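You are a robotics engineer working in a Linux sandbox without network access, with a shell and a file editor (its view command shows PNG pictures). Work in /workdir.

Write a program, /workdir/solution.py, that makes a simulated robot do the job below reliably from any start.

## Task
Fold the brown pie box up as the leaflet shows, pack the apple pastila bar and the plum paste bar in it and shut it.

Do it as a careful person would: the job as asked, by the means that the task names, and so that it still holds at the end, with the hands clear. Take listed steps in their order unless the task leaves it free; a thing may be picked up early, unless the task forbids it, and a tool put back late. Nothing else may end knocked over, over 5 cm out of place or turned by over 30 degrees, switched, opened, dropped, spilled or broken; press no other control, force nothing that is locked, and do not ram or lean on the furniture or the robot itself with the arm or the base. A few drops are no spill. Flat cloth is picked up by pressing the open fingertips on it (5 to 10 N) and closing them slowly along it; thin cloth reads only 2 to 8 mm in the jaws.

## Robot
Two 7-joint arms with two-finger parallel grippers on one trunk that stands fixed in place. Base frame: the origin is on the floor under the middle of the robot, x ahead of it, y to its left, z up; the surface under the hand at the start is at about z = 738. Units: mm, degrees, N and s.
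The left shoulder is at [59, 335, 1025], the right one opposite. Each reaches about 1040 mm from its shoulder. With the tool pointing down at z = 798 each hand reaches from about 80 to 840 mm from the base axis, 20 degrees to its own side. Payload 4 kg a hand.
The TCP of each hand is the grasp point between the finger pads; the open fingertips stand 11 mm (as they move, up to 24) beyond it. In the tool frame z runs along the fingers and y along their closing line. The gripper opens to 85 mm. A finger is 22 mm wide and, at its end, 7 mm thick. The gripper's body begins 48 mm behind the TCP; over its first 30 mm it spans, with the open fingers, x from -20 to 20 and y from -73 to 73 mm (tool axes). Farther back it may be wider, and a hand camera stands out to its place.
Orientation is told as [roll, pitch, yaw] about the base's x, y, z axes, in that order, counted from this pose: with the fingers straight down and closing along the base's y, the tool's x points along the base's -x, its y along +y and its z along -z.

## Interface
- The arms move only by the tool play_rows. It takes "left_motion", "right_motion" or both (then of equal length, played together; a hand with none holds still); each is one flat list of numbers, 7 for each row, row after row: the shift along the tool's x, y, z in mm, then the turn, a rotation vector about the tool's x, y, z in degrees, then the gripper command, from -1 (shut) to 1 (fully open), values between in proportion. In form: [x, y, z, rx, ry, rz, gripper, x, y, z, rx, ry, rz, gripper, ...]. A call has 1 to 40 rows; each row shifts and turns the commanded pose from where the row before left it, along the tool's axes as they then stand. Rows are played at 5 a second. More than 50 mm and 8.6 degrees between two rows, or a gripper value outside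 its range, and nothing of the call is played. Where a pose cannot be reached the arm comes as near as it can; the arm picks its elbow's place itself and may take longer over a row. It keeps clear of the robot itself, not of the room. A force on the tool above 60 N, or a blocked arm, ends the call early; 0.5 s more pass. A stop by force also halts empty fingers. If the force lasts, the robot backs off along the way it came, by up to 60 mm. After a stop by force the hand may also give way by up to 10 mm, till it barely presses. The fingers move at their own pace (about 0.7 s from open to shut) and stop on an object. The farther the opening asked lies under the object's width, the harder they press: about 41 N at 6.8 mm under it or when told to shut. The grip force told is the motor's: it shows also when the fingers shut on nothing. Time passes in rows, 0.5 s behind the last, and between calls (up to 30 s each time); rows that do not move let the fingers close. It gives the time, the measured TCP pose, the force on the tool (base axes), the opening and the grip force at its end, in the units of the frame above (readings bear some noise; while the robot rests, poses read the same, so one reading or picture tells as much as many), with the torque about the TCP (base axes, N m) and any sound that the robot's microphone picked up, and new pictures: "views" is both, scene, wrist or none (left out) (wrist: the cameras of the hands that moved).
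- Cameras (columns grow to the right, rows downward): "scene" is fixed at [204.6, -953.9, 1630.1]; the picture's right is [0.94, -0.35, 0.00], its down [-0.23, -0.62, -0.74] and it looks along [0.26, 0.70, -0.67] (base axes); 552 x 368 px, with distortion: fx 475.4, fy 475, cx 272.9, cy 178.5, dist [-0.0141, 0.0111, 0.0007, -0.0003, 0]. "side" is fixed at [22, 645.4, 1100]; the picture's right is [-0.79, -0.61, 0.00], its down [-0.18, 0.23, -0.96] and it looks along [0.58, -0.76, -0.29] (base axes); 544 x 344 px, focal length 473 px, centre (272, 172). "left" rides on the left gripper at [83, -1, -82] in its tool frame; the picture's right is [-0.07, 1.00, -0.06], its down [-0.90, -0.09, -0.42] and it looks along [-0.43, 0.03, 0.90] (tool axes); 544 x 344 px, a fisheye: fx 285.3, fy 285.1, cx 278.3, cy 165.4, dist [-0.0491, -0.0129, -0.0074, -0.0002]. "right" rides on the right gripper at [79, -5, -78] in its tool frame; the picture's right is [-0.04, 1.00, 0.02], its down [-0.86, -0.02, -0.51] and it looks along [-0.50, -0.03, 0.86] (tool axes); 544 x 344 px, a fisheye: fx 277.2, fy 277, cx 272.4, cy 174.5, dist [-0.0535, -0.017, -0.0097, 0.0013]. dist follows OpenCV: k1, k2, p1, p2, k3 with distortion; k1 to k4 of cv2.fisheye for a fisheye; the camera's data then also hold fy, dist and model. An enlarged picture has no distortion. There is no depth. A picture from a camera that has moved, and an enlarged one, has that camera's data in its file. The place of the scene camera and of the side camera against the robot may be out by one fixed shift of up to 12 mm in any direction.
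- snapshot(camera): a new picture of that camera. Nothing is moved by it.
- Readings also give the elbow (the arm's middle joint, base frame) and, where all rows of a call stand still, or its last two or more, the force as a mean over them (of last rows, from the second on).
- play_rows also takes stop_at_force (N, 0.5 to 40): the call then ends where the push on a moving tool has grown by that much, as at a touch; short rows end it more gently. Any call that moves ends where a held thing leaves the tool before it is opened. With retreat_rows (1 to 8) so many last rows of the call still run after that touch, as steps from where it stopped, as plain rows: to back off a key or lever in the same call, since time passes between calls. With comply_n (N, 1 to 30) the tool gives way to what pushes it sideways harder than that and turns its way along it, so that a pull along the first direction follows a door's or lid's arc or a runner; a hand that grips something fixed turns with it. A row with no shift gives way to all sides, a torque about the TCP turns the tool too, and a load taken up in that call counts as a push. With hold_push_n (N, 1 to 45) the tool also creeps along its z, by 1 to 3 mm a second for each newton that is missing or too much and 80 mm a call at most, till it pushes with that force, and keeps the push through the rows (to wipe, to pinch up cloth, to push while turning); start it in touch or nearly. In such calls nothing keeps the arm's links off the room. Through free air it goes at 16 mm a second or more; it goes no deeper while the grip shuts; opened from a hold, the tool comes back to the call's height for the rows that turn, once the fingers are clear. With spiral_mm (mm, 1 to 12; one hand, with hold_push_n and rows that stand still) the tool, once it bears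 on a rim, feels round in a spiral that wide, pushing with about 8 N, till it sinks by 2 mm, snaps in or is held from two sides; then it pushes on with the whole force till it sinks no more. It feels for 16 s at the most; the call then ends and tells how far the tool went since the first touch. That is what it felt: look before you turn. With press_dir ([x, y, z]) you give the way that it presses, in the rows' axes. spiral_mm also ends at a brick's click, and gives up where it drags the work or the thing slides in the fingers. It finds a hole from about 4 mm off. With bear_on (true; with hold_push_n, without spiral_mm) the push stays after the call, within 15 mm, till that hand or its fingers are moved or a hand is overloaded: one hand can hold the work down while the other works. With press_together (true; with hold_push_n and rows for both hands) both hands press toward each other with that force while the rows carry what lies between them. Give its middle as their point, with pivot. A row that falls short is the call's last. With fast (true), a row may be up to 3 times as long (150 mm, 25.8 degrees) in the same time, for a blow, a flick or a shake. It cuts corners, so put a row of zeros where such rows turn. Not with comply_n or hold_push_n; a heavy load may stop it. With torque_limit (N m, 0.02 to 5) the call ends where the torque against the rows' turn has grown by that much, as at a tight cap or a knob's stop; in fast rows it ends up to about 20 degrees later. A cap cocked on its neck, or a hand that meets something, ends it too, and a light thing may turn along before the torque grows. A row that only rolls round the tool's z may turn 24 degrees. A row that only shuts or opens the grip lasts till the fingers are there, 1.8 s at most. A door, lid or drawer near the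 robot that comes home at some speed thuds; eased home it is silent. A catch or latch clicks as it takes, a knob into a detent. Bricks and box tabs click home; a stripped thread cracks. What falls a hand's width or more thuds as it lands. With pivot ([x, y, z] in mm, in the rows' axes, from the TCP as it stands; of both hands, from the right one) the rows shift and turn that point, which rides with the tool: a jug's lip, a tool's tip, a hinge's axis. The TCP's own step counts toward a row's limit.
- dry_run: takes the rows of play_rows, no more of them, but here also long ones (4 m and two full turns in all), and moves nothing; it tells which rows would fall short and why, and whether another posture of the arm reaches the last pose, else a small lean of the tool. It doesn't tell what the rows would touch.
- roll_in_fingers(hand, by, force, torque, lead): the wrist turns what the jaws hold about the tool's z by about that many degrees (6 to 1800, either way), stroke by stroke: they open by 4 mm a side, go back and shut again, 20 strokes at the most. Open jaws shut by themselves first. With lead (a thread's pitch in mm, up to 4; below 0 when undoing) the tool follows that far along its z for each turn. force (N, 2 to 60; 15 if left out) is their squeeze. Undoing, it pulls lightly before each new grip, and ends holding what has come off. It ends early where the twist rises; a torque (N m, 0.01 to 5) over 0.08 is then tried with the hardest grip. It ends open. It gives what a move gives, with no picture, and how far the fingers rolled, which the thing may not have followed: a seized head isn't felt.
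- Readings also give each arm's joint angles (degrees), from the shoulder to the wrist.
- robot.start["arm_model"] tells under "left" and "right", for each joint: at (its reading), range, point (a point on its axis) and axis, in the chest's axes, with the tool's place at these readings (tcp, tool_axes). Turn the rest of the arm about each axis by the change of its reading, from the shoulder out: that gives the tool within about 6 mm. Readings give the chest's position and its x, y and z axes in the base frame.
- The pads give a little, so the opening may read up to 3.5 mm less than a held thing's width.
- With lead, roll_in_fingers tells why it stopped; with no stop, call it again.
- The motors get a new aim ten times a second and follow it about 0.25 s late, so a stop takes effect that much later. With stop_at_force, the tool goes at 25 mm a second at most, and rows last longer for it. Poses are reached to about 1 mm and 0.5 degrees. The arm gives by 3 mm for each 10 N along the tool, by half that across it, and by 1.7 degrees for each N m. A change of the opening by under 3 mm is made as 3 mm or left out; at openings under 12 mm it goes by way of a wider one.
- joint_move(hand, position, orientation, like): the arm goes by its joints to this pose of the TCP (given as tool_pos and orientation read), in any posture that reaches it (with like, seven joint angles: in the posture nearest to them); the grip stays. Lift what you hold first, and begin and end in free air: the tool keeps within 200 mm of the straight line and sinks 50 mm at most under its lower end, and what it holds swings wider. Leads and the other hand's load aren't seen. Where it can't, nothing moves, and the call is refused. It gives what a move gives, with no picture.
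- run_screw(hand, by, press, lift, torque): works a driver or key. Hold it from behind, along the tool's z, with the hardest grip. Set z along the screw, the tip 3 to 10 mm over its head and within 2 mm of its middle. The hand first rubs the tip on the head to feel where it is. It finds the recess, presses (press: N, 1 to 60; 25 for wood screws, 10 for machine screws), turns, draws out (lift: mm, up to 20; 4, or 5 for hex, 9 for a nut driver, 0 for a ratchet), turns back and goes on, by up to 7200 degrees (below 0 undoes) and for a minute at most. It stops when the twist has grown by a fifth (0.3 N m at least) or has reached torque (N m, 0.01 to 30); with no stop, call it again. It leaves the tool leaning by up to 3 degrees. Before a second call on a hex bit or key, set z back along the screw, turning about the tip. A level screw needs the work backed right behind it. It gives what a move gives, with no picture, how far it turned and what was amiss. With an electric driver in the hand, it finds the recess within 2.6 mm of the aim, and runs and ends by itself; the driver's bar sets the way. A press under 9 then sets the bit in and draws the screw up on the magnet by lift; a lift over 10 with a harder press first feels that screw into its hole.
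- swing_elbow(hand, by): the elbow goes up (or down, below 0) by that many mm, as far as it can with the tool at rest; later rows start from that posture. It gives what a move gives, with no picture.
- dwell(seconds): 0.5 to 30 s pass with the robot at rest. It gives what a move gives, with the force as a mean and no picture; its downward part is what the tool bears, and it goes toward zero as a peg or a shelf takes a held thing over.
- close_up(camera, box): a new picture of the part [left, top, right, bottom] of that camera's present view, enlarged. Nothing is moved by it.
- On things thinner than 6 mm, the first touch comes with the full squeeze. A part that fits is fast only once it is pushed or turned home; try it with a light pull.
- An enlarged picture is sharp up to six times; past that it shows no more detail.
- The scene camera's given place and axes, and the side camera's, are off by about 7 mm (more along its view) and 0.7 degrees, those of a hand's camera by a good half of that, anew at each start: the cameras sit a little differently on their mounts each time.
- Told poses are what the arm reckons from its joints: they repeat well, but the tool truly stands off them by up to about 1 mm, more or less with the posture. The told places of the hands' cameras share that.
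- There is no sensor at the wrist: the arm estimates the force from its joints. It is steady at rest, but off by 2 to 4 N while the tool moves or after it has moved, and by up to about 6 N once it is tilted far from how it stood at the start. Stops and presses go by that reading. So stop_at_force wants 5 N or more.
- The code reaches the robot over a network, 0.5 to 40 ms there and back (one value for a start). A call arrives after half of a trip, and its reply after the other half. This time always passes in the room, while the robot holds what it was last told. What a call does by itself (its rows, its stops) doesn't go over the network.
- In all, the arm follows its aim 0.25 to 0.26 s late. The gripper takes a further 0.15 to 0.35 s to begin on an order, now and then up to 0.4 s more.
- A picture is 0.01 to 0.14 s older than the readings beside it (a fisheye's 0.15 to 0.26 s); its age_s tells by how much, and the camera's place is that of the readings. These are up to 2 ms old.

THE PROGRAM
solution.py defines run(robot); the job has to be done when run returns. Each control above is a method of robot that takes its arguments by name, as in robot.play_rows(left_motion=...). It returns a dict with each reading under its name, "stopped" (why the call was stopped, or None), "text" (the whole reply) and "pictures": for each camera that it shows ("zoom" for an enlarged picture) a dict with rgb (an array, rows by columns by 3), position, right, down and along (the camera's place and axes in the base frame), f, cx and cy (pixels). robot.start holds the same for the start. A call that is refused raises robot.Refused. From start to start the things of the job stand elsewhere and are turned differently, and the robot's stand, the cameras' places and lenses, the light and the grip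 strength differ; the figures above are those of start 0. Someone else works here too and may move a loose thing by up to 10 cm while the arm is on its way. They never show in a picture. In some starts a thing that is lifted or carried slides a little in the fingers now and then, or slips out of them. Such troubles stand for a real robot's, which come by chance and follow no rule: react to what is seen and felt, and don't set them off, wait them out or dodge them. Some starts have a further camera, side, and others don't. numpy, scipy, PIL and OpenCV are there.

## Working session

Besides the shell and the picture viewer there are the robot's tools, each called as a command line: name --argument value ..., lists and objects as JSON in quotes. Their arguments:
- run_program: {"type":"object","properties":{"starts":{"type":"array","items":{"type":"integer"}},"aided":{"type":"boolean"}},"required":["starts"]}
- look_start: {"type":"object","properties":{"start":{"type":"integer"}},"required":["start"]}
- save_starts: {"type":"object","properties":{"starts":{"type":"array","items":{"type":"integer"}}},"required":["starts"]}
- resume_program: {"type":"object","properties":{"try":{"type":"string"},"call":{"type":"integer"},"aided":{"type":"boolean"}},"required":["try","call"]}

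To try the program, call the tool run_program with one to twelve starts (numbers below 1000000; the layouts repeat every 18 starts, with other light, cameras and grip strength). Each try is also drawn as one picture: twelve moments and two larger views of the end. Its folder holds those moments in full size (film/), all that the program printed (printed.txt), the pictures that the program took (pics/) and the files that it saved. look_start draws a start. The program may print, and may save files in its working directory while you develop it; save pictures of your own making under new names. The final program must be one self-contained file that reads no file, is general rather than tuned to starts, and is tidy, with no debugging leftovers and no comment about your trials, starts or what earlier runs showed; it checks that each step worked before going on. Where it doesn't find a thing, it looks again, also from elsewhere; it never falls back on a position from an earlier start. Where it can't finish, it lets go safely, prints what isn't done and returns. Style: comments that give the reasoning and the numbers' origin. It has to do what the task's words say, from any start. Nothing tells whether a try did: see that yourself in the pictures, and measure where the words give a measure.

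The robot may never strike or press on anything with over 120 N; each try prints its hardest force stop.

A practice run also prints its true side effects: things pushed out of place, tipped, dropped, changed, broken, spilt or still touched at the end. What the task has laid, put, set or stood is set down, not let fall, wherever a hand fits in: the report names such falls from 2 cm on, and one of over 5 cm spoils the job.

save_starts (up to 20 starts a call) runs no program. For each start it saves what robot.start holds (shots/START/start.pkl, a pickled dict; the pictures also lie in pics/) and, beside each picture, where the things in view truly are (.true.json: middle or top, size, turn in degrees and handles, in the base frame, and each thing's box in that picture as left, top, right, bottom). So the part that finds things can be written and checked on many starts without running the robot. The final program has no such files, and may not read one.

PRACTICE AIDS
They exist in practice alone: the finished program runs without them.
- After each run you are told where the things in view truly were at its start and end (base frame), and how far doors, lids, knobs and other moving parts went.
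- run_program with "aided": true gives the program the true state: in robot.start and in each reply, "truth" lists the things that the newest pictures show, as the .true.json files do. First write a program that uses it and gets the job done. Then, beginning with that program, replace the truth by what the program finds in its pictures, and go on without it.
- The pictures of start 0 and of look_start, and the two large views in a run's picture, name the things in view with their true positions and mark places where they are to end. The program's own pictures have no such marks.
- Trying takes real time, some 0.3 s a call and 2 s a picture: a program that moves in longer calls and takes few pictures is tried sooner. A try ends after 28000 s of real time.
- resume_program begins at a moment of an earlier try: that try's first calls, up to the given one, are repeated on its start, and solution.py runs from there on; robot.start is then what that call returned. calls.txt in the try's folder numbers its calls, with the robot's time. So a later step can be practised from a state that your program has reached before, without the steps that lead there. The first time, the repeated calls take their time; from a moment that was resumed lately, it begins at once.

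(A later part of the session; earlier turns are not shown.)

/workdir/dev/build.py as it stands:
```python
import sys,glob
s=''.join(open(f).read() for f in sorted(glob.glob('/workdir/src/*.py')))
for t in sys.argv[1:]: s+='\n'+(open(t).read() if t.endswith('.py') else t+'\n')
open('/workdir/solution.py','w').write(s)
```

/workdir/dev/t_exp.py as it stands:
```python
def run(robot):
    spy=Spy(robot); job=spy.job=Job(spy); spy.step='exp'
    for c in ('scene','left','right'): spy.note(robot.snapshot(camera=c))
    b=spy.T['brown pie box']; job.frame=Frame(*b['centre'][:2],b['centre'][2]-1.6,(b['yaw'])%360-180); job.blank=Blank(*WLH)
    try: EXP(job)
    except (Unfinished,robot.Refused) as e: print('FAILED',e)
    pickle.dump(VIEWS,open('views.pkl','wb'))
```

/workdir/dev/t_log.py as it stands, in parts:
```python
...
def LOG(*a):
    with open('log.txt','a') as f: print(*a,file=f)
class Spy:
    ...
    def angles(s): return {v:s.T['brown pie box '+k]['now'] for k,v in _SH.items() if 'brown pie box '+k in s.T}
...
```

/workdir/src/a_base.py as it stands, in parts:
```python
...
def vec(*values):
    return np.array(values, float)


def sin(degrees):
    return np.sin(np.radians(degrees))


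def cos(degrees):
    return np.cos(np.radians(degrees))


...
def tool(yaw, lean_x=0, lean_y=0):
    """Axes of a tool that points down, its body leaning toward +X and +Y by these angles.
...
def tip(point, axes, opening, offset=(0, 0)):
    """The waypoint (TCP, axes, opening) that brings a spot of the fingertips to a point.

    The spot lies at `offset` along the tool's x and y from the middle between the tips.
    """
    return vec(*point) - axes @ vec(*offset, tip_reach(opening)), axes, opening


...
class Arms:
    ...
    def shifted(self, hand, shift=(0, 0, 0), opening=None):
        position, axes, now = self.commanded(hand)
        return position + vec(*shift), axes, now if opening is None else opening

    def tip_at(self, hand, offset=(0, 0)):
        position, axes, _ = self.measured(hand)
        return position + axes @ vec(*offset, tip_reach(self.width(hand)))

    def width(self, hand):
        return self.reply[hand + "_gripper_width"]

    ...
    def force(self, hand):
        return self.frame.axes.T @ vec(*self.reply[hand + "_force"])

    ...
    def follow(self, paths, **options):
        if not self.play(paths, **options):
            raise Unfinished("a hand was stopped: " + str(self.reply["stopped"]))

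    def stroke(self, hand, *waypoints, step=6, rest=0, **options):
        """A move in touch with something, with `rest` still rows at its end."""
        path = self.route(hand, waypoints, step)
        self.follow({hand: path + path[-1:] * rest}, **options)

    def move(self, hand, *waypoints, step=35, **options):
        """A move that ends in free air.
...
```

```bash
cd /workdir
for d in runs/071_start4[269] runs/073_start11*; do sed -n '/== fold_sides/,/== fold_ears/p' $d/log.txt | grep fold_side+ | sed -E 's/.*fold_side\+([0-9]*).*F\[([^]]*)\].*\|(.*)/\1:F\2\3;/' | tr '\n' ' '; echo; done
cat > tmp/e1.py <<'E'
WLH=142,165,50
def EXP(self):
  for side in -1,1:
    hand='right'; length=self.blank.height
    crease = vec(side * self.blank.side, self.blank.front - 105, 0); outward=vec(side,0,0)
    def at(out, z): return tip(crease + outward * out + (0, 0, z), axes, opening, back)
    def reached():
        point = self.tip_at(hand, back) - crease
        LOG('     ',round(point @ outward,2), round(point[2],2),self.force(hand).round(1),self.width(hand),self.robot.angles()['ns' if side<0 else 'fs']); return point @ outward, point[2]
    for opening,lean,F,AA in [(70,4,11,((0,0,0,*range(3,19,3)),range(21,31,3))),(70,8,9,((0,0,0,*range(3,19,3)),range(21,37,3),range(39,55,3)))]:
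        axes=tool(90,side*lean); back = (0, (opening/2 or -7) * np.sign(outward @ axes[:, 1]))
        if lean==4: self.move(hand, self.shifted(hand,(0,0,100)) if side>0 else at(length + 9, 100),at(length + 9, 100))
        self.move(hand, at(length + 9, 9))
        self.stroke(hand, at(length + 9, -2), step=3, rest=1)
        table = reached()[1]
        self.stroke(hand, at(length - 8, table - 1), step=3, rest=1)
        radius = reached()[0]
        sw=lambda *A:[at(length - 8 + radius * (cos(a) - 1), table + radius * sin(a)) for a in A]
        for A in AA:
            self.follow({hand:sw(*A)},hold_push_n=F, press_dir=(-outward @ axes).tolist()); o,z=reached()
        self.move(hand, at(length + 12, min(z,25)), step=4); reached(); LOG('')
E
python3 dev/build.py dev/t_log.py dev/t_exp.py tmp/e1.py
```

```text
20:F-8 -1 7 ns=62; 22:F-3 -0 10 ns=139 nfe=-7 nbe=-7; 26:F-2 -4 32 ns=162 nfe=-79 nbe=-79; 28:F1 0 0 ns=87 nfe=-39 nbe=-38; 15:F1 0 -0; 15:F1 1 0; 20:F3 -0 -2 fs=70; 22:F5 0 7 fs=138 ffe=-5 fbe=-5; 26:F-2 -1 30 fs=161 ffe=-78 fbe=-78; 28:F1 0 -0 fs=86 ffe=-38 fbe=-38; 
20:F-5 -2 5 ns=69; 22:F-7 -1 10 ns=141 nfe=-11 nbe=-11; 26:F-6 -4 31 ns=162 nfe=-79 nbe=-79; 28:F1 -1 -2 ns=88 nfe=-40 nbe=-40; 20:F5 -1 0 fs=70; 22:F5 0 8 fs=139 ffe=-7 fbe=-7; 26:F-2 -4 31 fs=161 ffe=-78 fbe=-78; 28:F-0 0 -1 fs=87 ffe=-38 fbe=-38; 
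20:F-13 -3 14 ns=63 brown[2 -0 4 1 0]; 22:F-8 1 9 ns=139 nfe=-8 nbe=-8; 26:F-11 -2 30 ns=161 nfe=-79 nbe=-79; 28:F-1 0 0 ns=87 nfe=-39 nbe=-39; 20:F4 1 2 fs=67; 22:F2 -1 7 fs=136 ffe=-3 fbe=-3; 26:F-2 -2 26 fs=159 ffe=-70 fbe=-71; 28:F-2 1 0 fs=84 ffe=-33 fbe=-33; 
20:F-9 -0 6 ns=66; 22:F-7 0 10 ns=140 nfe=-9 nbe=-9; 26:F-10 -1 30 ns=161 nfe=-79 nbe=-79; 28:F-0 1 0 ns=87 nfe=-39 nbe=-39; 20:F5 1 -1 fs=72; 22:F4 2 6 fs=138 ffe=-6 fbe=-6; 26:F-3 -0 30 fs=161 ffe=-78 fbe=-78; 28:F-1 1 -0 fs=86 ffe=-37 fbe=-37; 
20:F-9 -0 9 ns=64; 22:F-5 -1 9 ns=138 nfe=-5 nbe=-5; 26:F-6 -2 28 ns=161 nfe=-79 nbe=-78; 28:F0 2 1 ns=86 nfe=-38 nbe=-38; 20:F7 1 4 fs=67; 22:F4 2 9 fs=137 ffe=-4 fbe=-4; 26:F1 -1 26 fs=160 ffe=-75 fbe=-74; 28:F1 -0 2 fs=85 ffe=-34 fbe=-34; 
```

resume_program --try "073_start109" --call 33 --aided true

```text
start 109: the program ran to its end; ended at 175 s after 31 calls; force stops 0; side effects: pie box is still touched; picture: runs/084_start109/film.png
truly, at the start (base frame, mm): brown pie box middle [605.0, -243.0, 743.0], turned 147.0 degrees; apple pastila bar middle [727.0, 136.0, 762.0], turned -122.0 degrees; brown pie box inside top [604.0, -245.0, 744.0], turned 147.0 degrees; plum paste bar middle [769.0, 92.0, 762.0], turned -124.0 degrees; brown pie box right back ear middle [467.0, -280.0, 743.0], turned to 0.0 degrees (shut 90.0, open 0.0); brown pie box right side middle [526.0, -191.0, 743.0], turned to -0.0 degrees (shut 90.0, open 0.0); brown pie box back wall middle [547.0, -333.0, 743.0], turned to -0.0 degrees (shut 90.0, open 0.0); brown pie box right lid wing middle [418.0, -374.0, 743.0], turned to 0.0 degrees (shut 90.0, open 0.0); brown pie box lid middle [491.0, -418.0, 743.0], turned to 0.0 degrees (shut 90.0,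 open 0.0); brown pie box right front ear middle [584.0, -103.0, 743.0], turned to -0.0 degrees (shut 90.0, open 0.0); brown pie box left back ear middle [627.0, -385.0, 743.0], turned to 0.0 degrees (shut 90.0, open 0.0); brown pie box left side middle [685.0, -296.0, 743.0], turned to -0.0 degrees (shut 90.0, open 0.0); brown pie box front wall middle [664.0, -154.0, 743.0], turned to -0.0 degrees (shut 90.0, open 0.0); brown pie box left lid wing middle [560.0, -467.0, 743.0], turned to 0.0 degrees (shut 90.0, open 0.0); brown pie box wall top middle [680.0, -131.0, 743.0], turned to -0.0 degrees (shut 90.0, open 0.0); brown pie box lid flap middle [437.0, -499.0, 743.0], turned to 0.0 degrees (shut 90.0, open 0.0)
truly, at the end (base frame, mm): brown pie box middle [577.0, -238.0, 743.0], turned 167.0 degrees; apple pastila bar middle [727.0, 136.0, 762.0], turned -122.0 degrees; brown pie box inside top [576.0, -240.0, 744.0], turned 167.0 degrees; plum paste bar middle [769.0, 92.0, 762.0], turned -124.0 degrees; brown pie box left side middle [666.0, -259.0, 756.0], turned to 31.8 degrees (shut 90.0, open 0.0); brown pie box front wall middle [602.0, -134.0, 743.0], turned to 0.0 degrees (shut 90.0, open 0.0); brown pie box wall top middle [608.0, -106.0, 743.0], turned to 0.1 degrees (shut 90.0, open 0.0); brown pie box left back ear middle [641.0, -363.0, 756.0], turned to 0.0 degrees (shut 90.0, open 0.0); brown pie box left front ear middle [691.0, -156.0, 756.0], turned to 0.0 degrees (shut 90.0, open 0.0); brown pie box inner wall middle [615.0, -79.0, 743.0], turned to -0.0 degrees (shut 90.0, open 0.0); brown pie box right front ear middle [509.0, -113.0, 743.0], turned to 0.0 degrees (shut 90.0, open 0.0); brown pie box right side middle [484.0, -215.0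, 743.0], turned to 0.0 degrees (shut 90.0, open 0.0); brown pie box back wall middle [552.0, -342.0, 743.0], turned to 0.0 degrees (shut 90.0, open 0.0); brown pie box right back ear middle [459.0, -319.0, 743.0], turned to 0.0 degrees (shut 90.0, open 0.0); brown pie box left lid wing middle [610.0, -463.0, 743.0], turned to 0.0 degrees (shut 90.0, open 0.0); brown pie box lid middle [528.0, -441.0, 743.0], turned to -0.0 degrees (shut 90.0, open 0.0)
truly, parts that move: brown pie box right back ear turns from 90 (shut) to 0 (open) degrees: 0 at the start, 0 to 0 on the way, 0 at the end; brown pie box right side turns from 90 (shut) to 0 (open) degrees: -0 at the start, -0 to 0.1 on the way, 0 at the end; brown pie box back wall turns from 90 (shut) to 0 (open) degrees: -0 at the start, -0 to -0 on the way, 0 at the end; brown pie box right lid wing turns from 90 (shut) to 0 (open) degrees: 0 at the start, 0 to 0 on the way, 0 at the end; brown pie box lid turns from 90 (shut) to 0 (open) degrees: 0 at the start, 0 to 0 on the way, -0 at the end; brown pie box right front ear turns from 90 (shut) to 0 (open) degrees: -0 at the start, -0 to -0 on the way, 0 at the end; brown pie box left back ear turns from 90 (shut) to 0 (open) degrees: 0 at the start, 0 to 0 on the way, 0 at the end; brown pie box left side turns from 90 (shut) to 0 (open) degrees: -0 at the start, -0 to 68.2 on the way, 31.8 at the end
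```

```bash
cd /workdir && d=$(ls -d runs/* | tail -1); grep -v EXP $d/log.txt | cut -c1-200; grep -o 'brown.*' $d/log.txt
```

```text
      58.41 0.08 [-1.3  2.   3.8] 70.8 0.0
      47.21 -0.01 [-10.3   2.    1.8] 72.4 -0.0
      38.56 14.96 [-2.3  1.3 -0.9] 70.4 0.1
      25.29 24.4 [-2.5  1.3 -1.2] 70.4 0.1
      51.8 25.1 [-1.6  2.3 -0.7] 70.4 0.1

      59.3 0.04 [-1.6  1.7  5.2] 70.8 0.1
      47.04 0.45 [-8.5  1.6  3.5] 72.4 0.0
      40.23 14.94 [-1.8  1.6 -0.3] 70.4 0.0
      24.37 27.54 [-2.3  1.  -1.1] 70.4 0.0
      6.23 37.64 [-2.7  1.6 -0.4] 70.4 0.0
      45.44 25.04 [-1.7  1.5 -0.1] 70.4 0.0

      59.75 -0.32 [-2.3  0.6  2. ] 70.4 0.0
      47.89 0.63 [ 6.3  1.2 -0.4] 72.4 1.0
      42.67 16.18 [ 8.2  0.1 -2. ] 72.8 19.2
      37.19 26.54 [ 7.6 -0.3  1.1] 72.8 32.7
      58.2 25.38 [-1.7  1.8 -0.8] 70.4 10.4

      60.52 0.1 [-2.4  2.5  2.6] 70.8 10.4
      44.72 0.38 [2.8 0.1 0.3] 71.2 10.6
      39.03 15.82 [ 6.6  3.2 -1.1] 72.4 29.6
      29.69 28.14 [ 5.1  1.  -0.6] 72.0 47.8
      15.32 37.9 [2.9 2.5 1. ] 71.6 68.2
      51.31 25.56 [-1.8  1.6  0.1] 70.4 31.8
```

```bash
cd /workdir && python3 - <<'E'
s=open('tmp/e1.py').read()
s=s.replace("(70,4,11,((0,0,0,*range(3,19,3)),range(21,31,3)))","(0,0,14-side,((0,0,0,*range(3,37,3)),))").replace("lean==4","lean==0").replace("(70,8,9,((0,0,0,*range(3,19,3)),range(21,37,3),range(39,55,3)))","(70,5,10-side,((0,0,0,*range(3,52,3)),))")
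open('tmp/e1.py','w').write(s)
E
python3 dev/build.py dev/t_log.py dev/t_exp.py tmp/e1.py
```

```text
(no output)
```

resume_program --try "073_start109" --call 33 --aided true

```text
start 109: the program ran to its end; ended at 172 s after 25 calls; force stops 0; side effects: pie box is still touched; picture: runs/085_start109/film.png
truly, at the start (base frame, mm): brown pie box middle [605.0, -243.0, 743.0], turned 147.0 degrees; apple pastila bar middle [727.0, 136.0, 762.0], turned -122.0 degrees; brown pie box inside top [604.0, -245.0, 744.0], turned 147.0 degrees; plum paste bar middle [769.0, 92.0, 762.0], turned -124.0 degrees; brown pie box right back ear middle [467.0, -280.0, 743.0], turned to 0.0 degrees (shut 90.0, open 0.0); brown pie box right side middle [526.0, -191.0, 743.0], turned to -0.0 degrees (shut 90.0, open 0.0); brown pie box back wall middle [547.0, -333.0, 743.0], turned to -0.0 degrees (shut 90.0, open 0.0); brown pie box right lid wing middle [418.0, -374.0, 743.0], turned to 0.0 degrees (shut 90.0, open 0.0); brown pie box lid middle [491.0, -418.0, 743.0], turned to 0.0 degrees (shut 90.0, open 0.0); brown pie box right front ear middle [584.0, -103.0, 743.0], turned to -0.0 degrees (shut 90.0, open 0.0); brown pie box left back ear middle [627.0, -385.0, 743.0], turned to 0.0 degrees (shut 90.0, open 0.0); brown pie box left side middle [685.0, -296.0, 743.0], turned to -0.0 degrees (shut 90.0, open 0.0); brown pie box front wall middle [664.0, -154.0, 743.0], turned to -0.0 degrees (shut 90.0, open 0.0); brown pie box left lid wing middle [560.0, -467.0, 743.0], turned to 0.0 degrees (shut 90.0, open 0.0); brown pie box wall top middle [680.0, -131.0, 743.0], turned to -0.0 degrees (shut 90.0, open 0.0); brown pie box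 lid flap middle [437.0, -499.0, 743.0], turned to 0.0 degrees (shut 90.0, open 0.0)
truly, at the end (base frame, mm): brown pie box middle [576.0, -237.0, 743.0], turned 166.0 degrees; apple pastila bar middle [727.0, 136.0, 762.0], turned -122.0 degrees; brown pie box inside top [576.0, -239.0, 744.0], turned 166.0 degrees; plum paste bar middle [769.0, 92.0, 762.0], turned -124.0 degrees; brown pie box front wall middle [601.0, -133.0, 743.0], turned to 0.1 degrees (shut 90.0, open 0.0); brown pie box left side middle [669.0, -260.0, 744.0], turned to 2.1 degrees (shut 90.0, open 0.0); brown pie box wall top middle [608.0, -106.0, 743.0], turned to 0.1 degrees (shut 90.0, open 0.0); brown pie box left back ear middle [644.0, -363.0, 744.0], turned to 0.0 degrees (shut 90.0, open 0.0); brown pie box inner wall middle [615.0, -79.0, 743.0], turned to -0.0 degrees (shut 90.0, open 0.0); brown pie box right front ear middle [508.0, -112.0, 743.0], turned to 0.0 degrees (shut 90.0, open 0.0); brown pie box left front ear middle [694.0, -157.0, 744.0], turned to 0.0 degrees (shut 90.0, open 0.0); brown pie box back wall middle [551.0, -341.0, 743.0], turned to 0.0 degrees (shut 90.0, open 0.0); brown pie box right side middle [483.0, -215.0, 743.0], turned to 0.0 degrees (shut 90.0, open 0.0); brown pie box right back ear middle [458.0, -318.0, 743.0], turned to 0.0 degrees (shut 90.0, open 0.0); brown pie box left lid wing middle [608.0, -463.0, 743.0], turned to 0.0 degrees (shut 90.0, open 0.0); brown pie box lid middle [527.0, -440.0, 743.0], turned to -0.0 degrees (shut 90.0, open 0.0)
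truly, parts that move: brown pie box right back ear turns from 90 (shut) to 0 (open) degrees: 0 at the start, 0 to 0 on the way, 0 at the end; brown pie box right side turns from 90 (shut) to 0 (open) degrees: -0 at the start, -0 to -0 on the way, 0 at the end; brown pie box back wall turns from 90 (shut) to 0 (open) degrees: -0 at the start, -0 to -0 on the way, 0 at the end; brown pie box right lid wing turns from 90 (shut) to 0 (open) degrees: 0 at the start, 0 to 0 on the way, 0 at the end; brown pie box lid turns from 90 (shut) to 0 (open) degrees: 0 at the start, 0 to 0 on the way, -0 at the end; brown pie box right front ear turns from 90 (shut) to 0 (open) degrees: -0 at the start, -0 to -0 on the way, 0 at the end; brown pie box left back ear turns from 90 (shut) to 0 (open) degrees: 0 at the start, 0 to 0 on the way, 0 at the end; brown pie box left side turns from 90 (shut) to 0 (open) degrees: -0 at the start, -0 to 2.1 on the way, 2.1 at the end
```

```bash
cd /workdir && d=$(ls -d runs/* | tail -1); grep -v EXP $d/log.txt | cut -c1-200; grep -o 'brown.*' $d/log.txt
```

```text
      58.97 -0.46 [-1.3  0.9  1.9] 0.0 0.0
      47.01 -0.63 [-11.4   1.2   4.5] 0.0 -0.0
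      12.47 27.55 [-1.6  0.6 -0.5] 0.0 0.0
      40.37 25.26 [-1.6  1.5 -0.5] 0.0 0.0

      58.56 0.17 [-2.   0.7  3.2] 70.8 -0.0
      43.95 -0.02 [-5.9  0.9  1.2] 71.2 -0.0
      3.8 33.84 [-2.3  1.  -0.5] 70.0 0.0
      40.12 24.58 [-0.8  0.7 -0.1] 70.0 0.0

      59.26 -0.76 [-1.2  1.8  0.7] 0.0 0.0
      48.82 -0.17 [8.8 0.1 0.3] 0.0 0.6
      -5.57 27.83 [-2.5  0.7 -1.3] 0.0 0.1
      23.88 24.74 [-2.2  1.7  0.6] 0.0 0.1

      59.77 -0.01 [-2.1  1.   3.1] 70.4 -0.0
      45.79 0.33 [ 5.2  1.9 -1.1] 71.6 0.3
      -15.22 35.31 [-1.5  1.  -1.2] 70.0 2.1
      22.27 24.86 [-0.7  1.5 -0.8] 70.0 2.1

brown[4 1 2 2 0]
brown[2 0 2 1 0]
brown[-2 1 2 0 0]
```

```bash
cd /workdir && cat > tmp/e1.py <<'E'
WLH=142,165,50
def EXP(self):
    hand='right'; side=-1; length=self.blank.height; axes=tool(90)
    crease = vec(side * self.blank.side, self.blank.front - 105, 0); outward=vec(side,0,0)
    back = (0, -7 * np.sign(outward @ axes[:, 1]))
    def at(out, z): return tip(crease + outward * out + (0, 0, z), axes, 0, back)
    def reached():
        point = self.tip_at(hand, back) - crease; a=self.robot.angles()['ns']
        LOG('     ',round(point @ outward,2), round(point[2],2),self.force(hand).round(1),a,'d',round(49*sin(a)-point[2]-0.6,2)); return point @ outward, point[2]
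    ims=[]
    def pic(): ims.append(self.robot.close_up(camera='right',box=[245,222,305,272])['pictures']['zoom']['rgb'])
    self.move(hand, at(length + 9, 100), at(length + 9, 9))
    self.stroke(hand, at(length + 9, -1), step=3, rest=1)
    table = reached()[1]; pic()
    for o in 1,-1,-2,-3,-4,-6: self.stroke(hand, at(length+o, table), step=3, rest=3); radius = reached()[0]
    pic()
    for a in (3,6,9,12,14,16,18,20,22,24,27,30,33,36):
        self.stroke(hand,at(length - 6 + radius * (cos(a) - 1), table + radius * sin(a)),rest=3); reached()
        if a>8 and self.robot.angles()['ns']<a-8: break
        if a>8: pic()
    cv2.imwrite('z.png',np.hstack([cv2.resize(i,(420,350)) for i in ims[:3]+ims[-1:]])[...,::-1])
E
python3 dev/build.py dev/t_log.py dev/t_exp.py tmp/e1.py
```

```text
(no output)
```

resume_program --try "073_start109" --call 33 --aided true

```text
start 109: the program ran to its end; ended at 140 s after 20 calls; force stops 0; side effects: pie box is still touched; picture: runs/086_start109/film.png
truly, at the start (base frame, mm): brown pie box middle [605.0, -243.0, 743.0], turned 147.0 degrees; apple pastila bar middle [727.0, 136.0, 762.0], turned -122.0 degrees; brown pie box inside top [604.0, -245.0, 744.0], turned 147.0 degrees; plum paste bar middle [769.0, 92.0, 762.0], turned -124.0 degrees; brown pie box right back ear middle [467.0, -280.0, 743.0], turned to 0.0 degrees (shut 90.0, open 0.0); brown pie box right side middle [526.0, -191.0, 743.0], turned to -0.0 degrees (shut 90.0, open 0.0); brown pie box back wall middle [547.0, -333.0, 743.0], turned to -0.0 degrees (shut 90.0, open 0.0); brown pie box right lid wing middle [418.0, -374.0, 743.0], turned to 0.0 degrees (shut 90.0, open 0.0); brown pie box lid middle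 [491.0, -418.0, 743.0], turned to 0.0 degrees (shut 90.0, open 0.0); brown pie box right front ear middle [584.0, -103.0, 743.0], turned to -0.0 degrees (shut 90.0, open 0.0); brown pie box left back ear middle [627.0, -385.0, 743.0], turned to 0.0 degrees (shut 90.0, open 0.0); brown pie box left side middle [685.0, -296.0, 743.0], turned to -0.0 degrees (shut 90.0, open 0.0); brown pie box front wall middle [664.0, -154.0, 743.0], turned to -0.0 degrees (shut 90.0, open 0.0); brown pie box left lid wing middle [560.0, -467.0, 743.0], turned to 0.0 degrees (shut 90.0, open 0.0); brown pie box wall top middle [680.0, -131.0, 743.0], turned to -0.0 degrees (shut 90.0, open 0.0); brown pie box lid flap middle [437.0, -499.0, 743.0], turned to 0.0 degrees (shut 90.0, open 0.0)
truly, at the end (base frame, mm): brown pie box middle [578.0, -238.0, 743.0], turned 167.0 degrees; apple pastila bar middle [727.0, 136.0, 762.0], turned -122.0 degrees; brown pie box inside top [578.0, -240.0, 744.0], turned 167.0 degrees; plum paste bar middle [769.0, 92.0, 762.0], turned -124.0 degrees; brown pie box right side middle [485.0, -217.0, 743.0], turned to -0.0 degrees (shut 90.0, open 0.0); brown pie box front wall middle [602.0, -133.0, 743.0], turned to 0.0 degrees (shut 90.0, open 0.0); brown pie box wall top middle [608.0, -106.0, 743.0], turned to 0.1 degrees (shut 90.0, open 0.0); brown pie box right back ear middle [462.0, -321.0, 743.0], turned to 0.0 degrees (shut 90.0, open 0.0); brown pie box inner wall middle [614.0, -79.0, 743.0], turned to -0.0 degrees (shut 90.0, open 0.0); brown pie box right front ear middle [508.0, -114.0, 743.0], turned to 0.0 degrees (shut 90.0, open 0.0); brown pie box left front ear middle [695.0, -155.0, 743.0], turned to 0.0 degrees (shut 90.0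, open 0.0); brown pie box left side middle [672.0, -259.0, 743.0], turned to 0.0 degrees (shut 90.0, open 0.0); brown pie box back wall middle [555.0, -342.0, 743.0], turned to 0.0 degrees (shut 90.0, open 0.0); brown pie box left back ear middle [648.0, -363.0, 743.0], turned to 0.0 degrees (shut 90.0, open 0.0); brown pie box right lid wing middle [449.0, -426.0, 743.0], turned to 0.0 degrees (shut 90.0, open 0.0); brown pie box lid middle [533.0, -441.0, 743.0], turned to 0.0 degrees (shut 90.0, open 0.0)
truly, parts that move: brown pie box right back ear turns from 90 (shut) to 0 (open) degrees: 0 at the start, 0 to 0 on the way, 0 at the end; brown pie box right side turns from 90 (shut) to 0 (open) degrees: -0 at the start, -0 to 8.4 on the way, -0 at the end; brown pie box back wall turns from 90 (shut) to 0 (open) degrees: -0 at the start, -0 to -0 on the way, 0 at the end; brown pie box right lid wing turns from 90 (shut) to 0 (open) degrees: 0 at the start, 0 to 0 on the way, 0 at the end; brown pie box lid turns from 90 (shut) to 0 (open) degrees: 0 at the start, 0 to 0 on the way, 0 at the end; brown pie box right front ear turns from 90 (shut) to 0 (open) degrees: -0 at the start, -0 to -0 on the way, 0 at the end; brown pie box left back ear turns from 90 (shut) to 0 (open) degrees: 0 at the start, 0 to 0 on the way, 0 at the end; brown pie box left side turns from 90 (shut) to 0 (open) degrees: -0 at the start, -0 to -0 on the way, 0 at the end
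```

```bash
cd /workdir && d=$(ls -d runs/* | tail -1); grep '^   ' $d/log.txt | cut -c1-200; grep -o 'brown.*' $d/log.txt; cp $d/z.png tmp/z.png
```

```text
      59.45 -0.61 [-0.7  0.9  1.3] 0.0 d 0.01
      50.95 -0.41 [-1.9  1.   0.6] 0.0 d -0.19
      49.22 -0.61 [-2.5  1.1 -0.2] 0.0 d 0.01
      48.19 -0.41 [-2.7  1.3 -0.1] -0.0 d -0.19
      47.99 -0.62 [-3.2  1.9  1.8] 0.0 d 0.02
      47.62 -0.35 [-4.9  0.9  1.2] 0.0 d -0.25
      47.59 -0.51 [-7.7  0.4  1.7] -0.0 d -0.09
      47.48 1.0 [-5.4  2.  -1.7] 1.6 d -0.24
      47.28 2.79 [-7.6  2.3 -1.3] 3.7 d -0.23
      47.03 5.19 [-6.   1.4 -2.3] 6.4 d -0.33
      46.5 6.98 [-6.2  1.5 -2.3] 8.4 d -0.42
      42.77 10.95 [-1.1  2.4  0.5] -0.0 d -11.55
```

View /workdir/tmp/z.png

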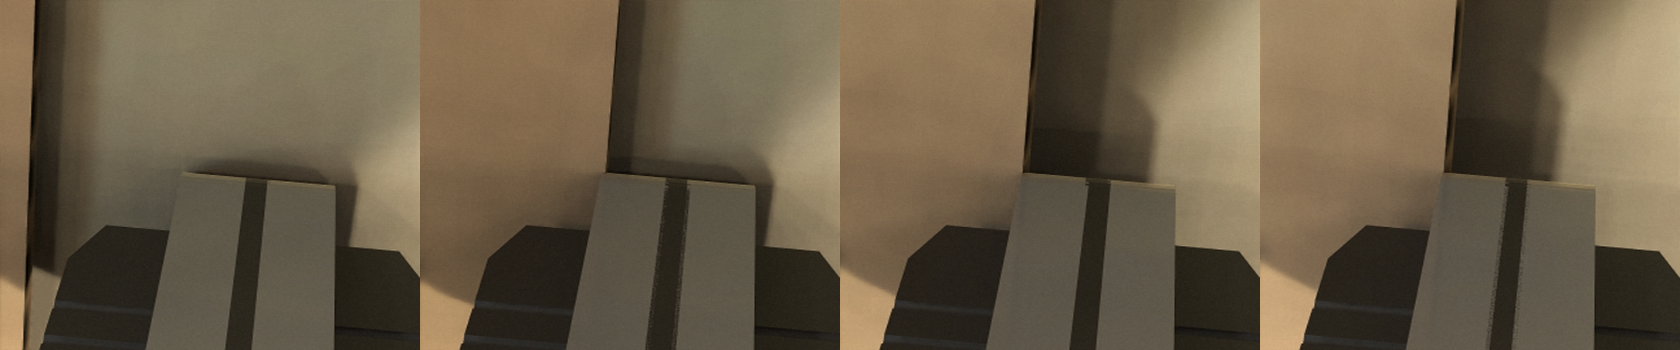

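```bash
cd /workdir && ls && wc -l src/* dev/*
```

```text
dev
pics
runs
shots
solution.py
src
start0
tmp
   270 src/a_base.py
   452 src/b_vision.py
   810 src/c_job.py
     4 dev/build.py
    20 dev/cam.py
     9 dev/ed.py
    14 dev/kin.py
    20 dev/lib0.py
    85 dev/lib1.py
   133 dev/lib2.py
     6 dev/mk.py
    11 dev/probe.py
     5 dev/resume.py
    74 dev/sA.py
    17 dev/sB.py
    37 dev/sC.py
    76 dev/sD.py
    84 dev/sE.py
   105 dev/sF.py
    17 dev/sG.py
     9 dev/sL.py
    37 dev/s_close1.py
    21 dev/s_front1.py
    38 dev/s_lid1.py
    18 dev/s_roll1.py
     7 dev/t_exp.py
    11 dev/t_grip.py
    77 dev/t_log.py
    25 dev/t_survey.py
     9 dev/t_wing.py
     5 dev/t_wing2.py
  2506 total
```

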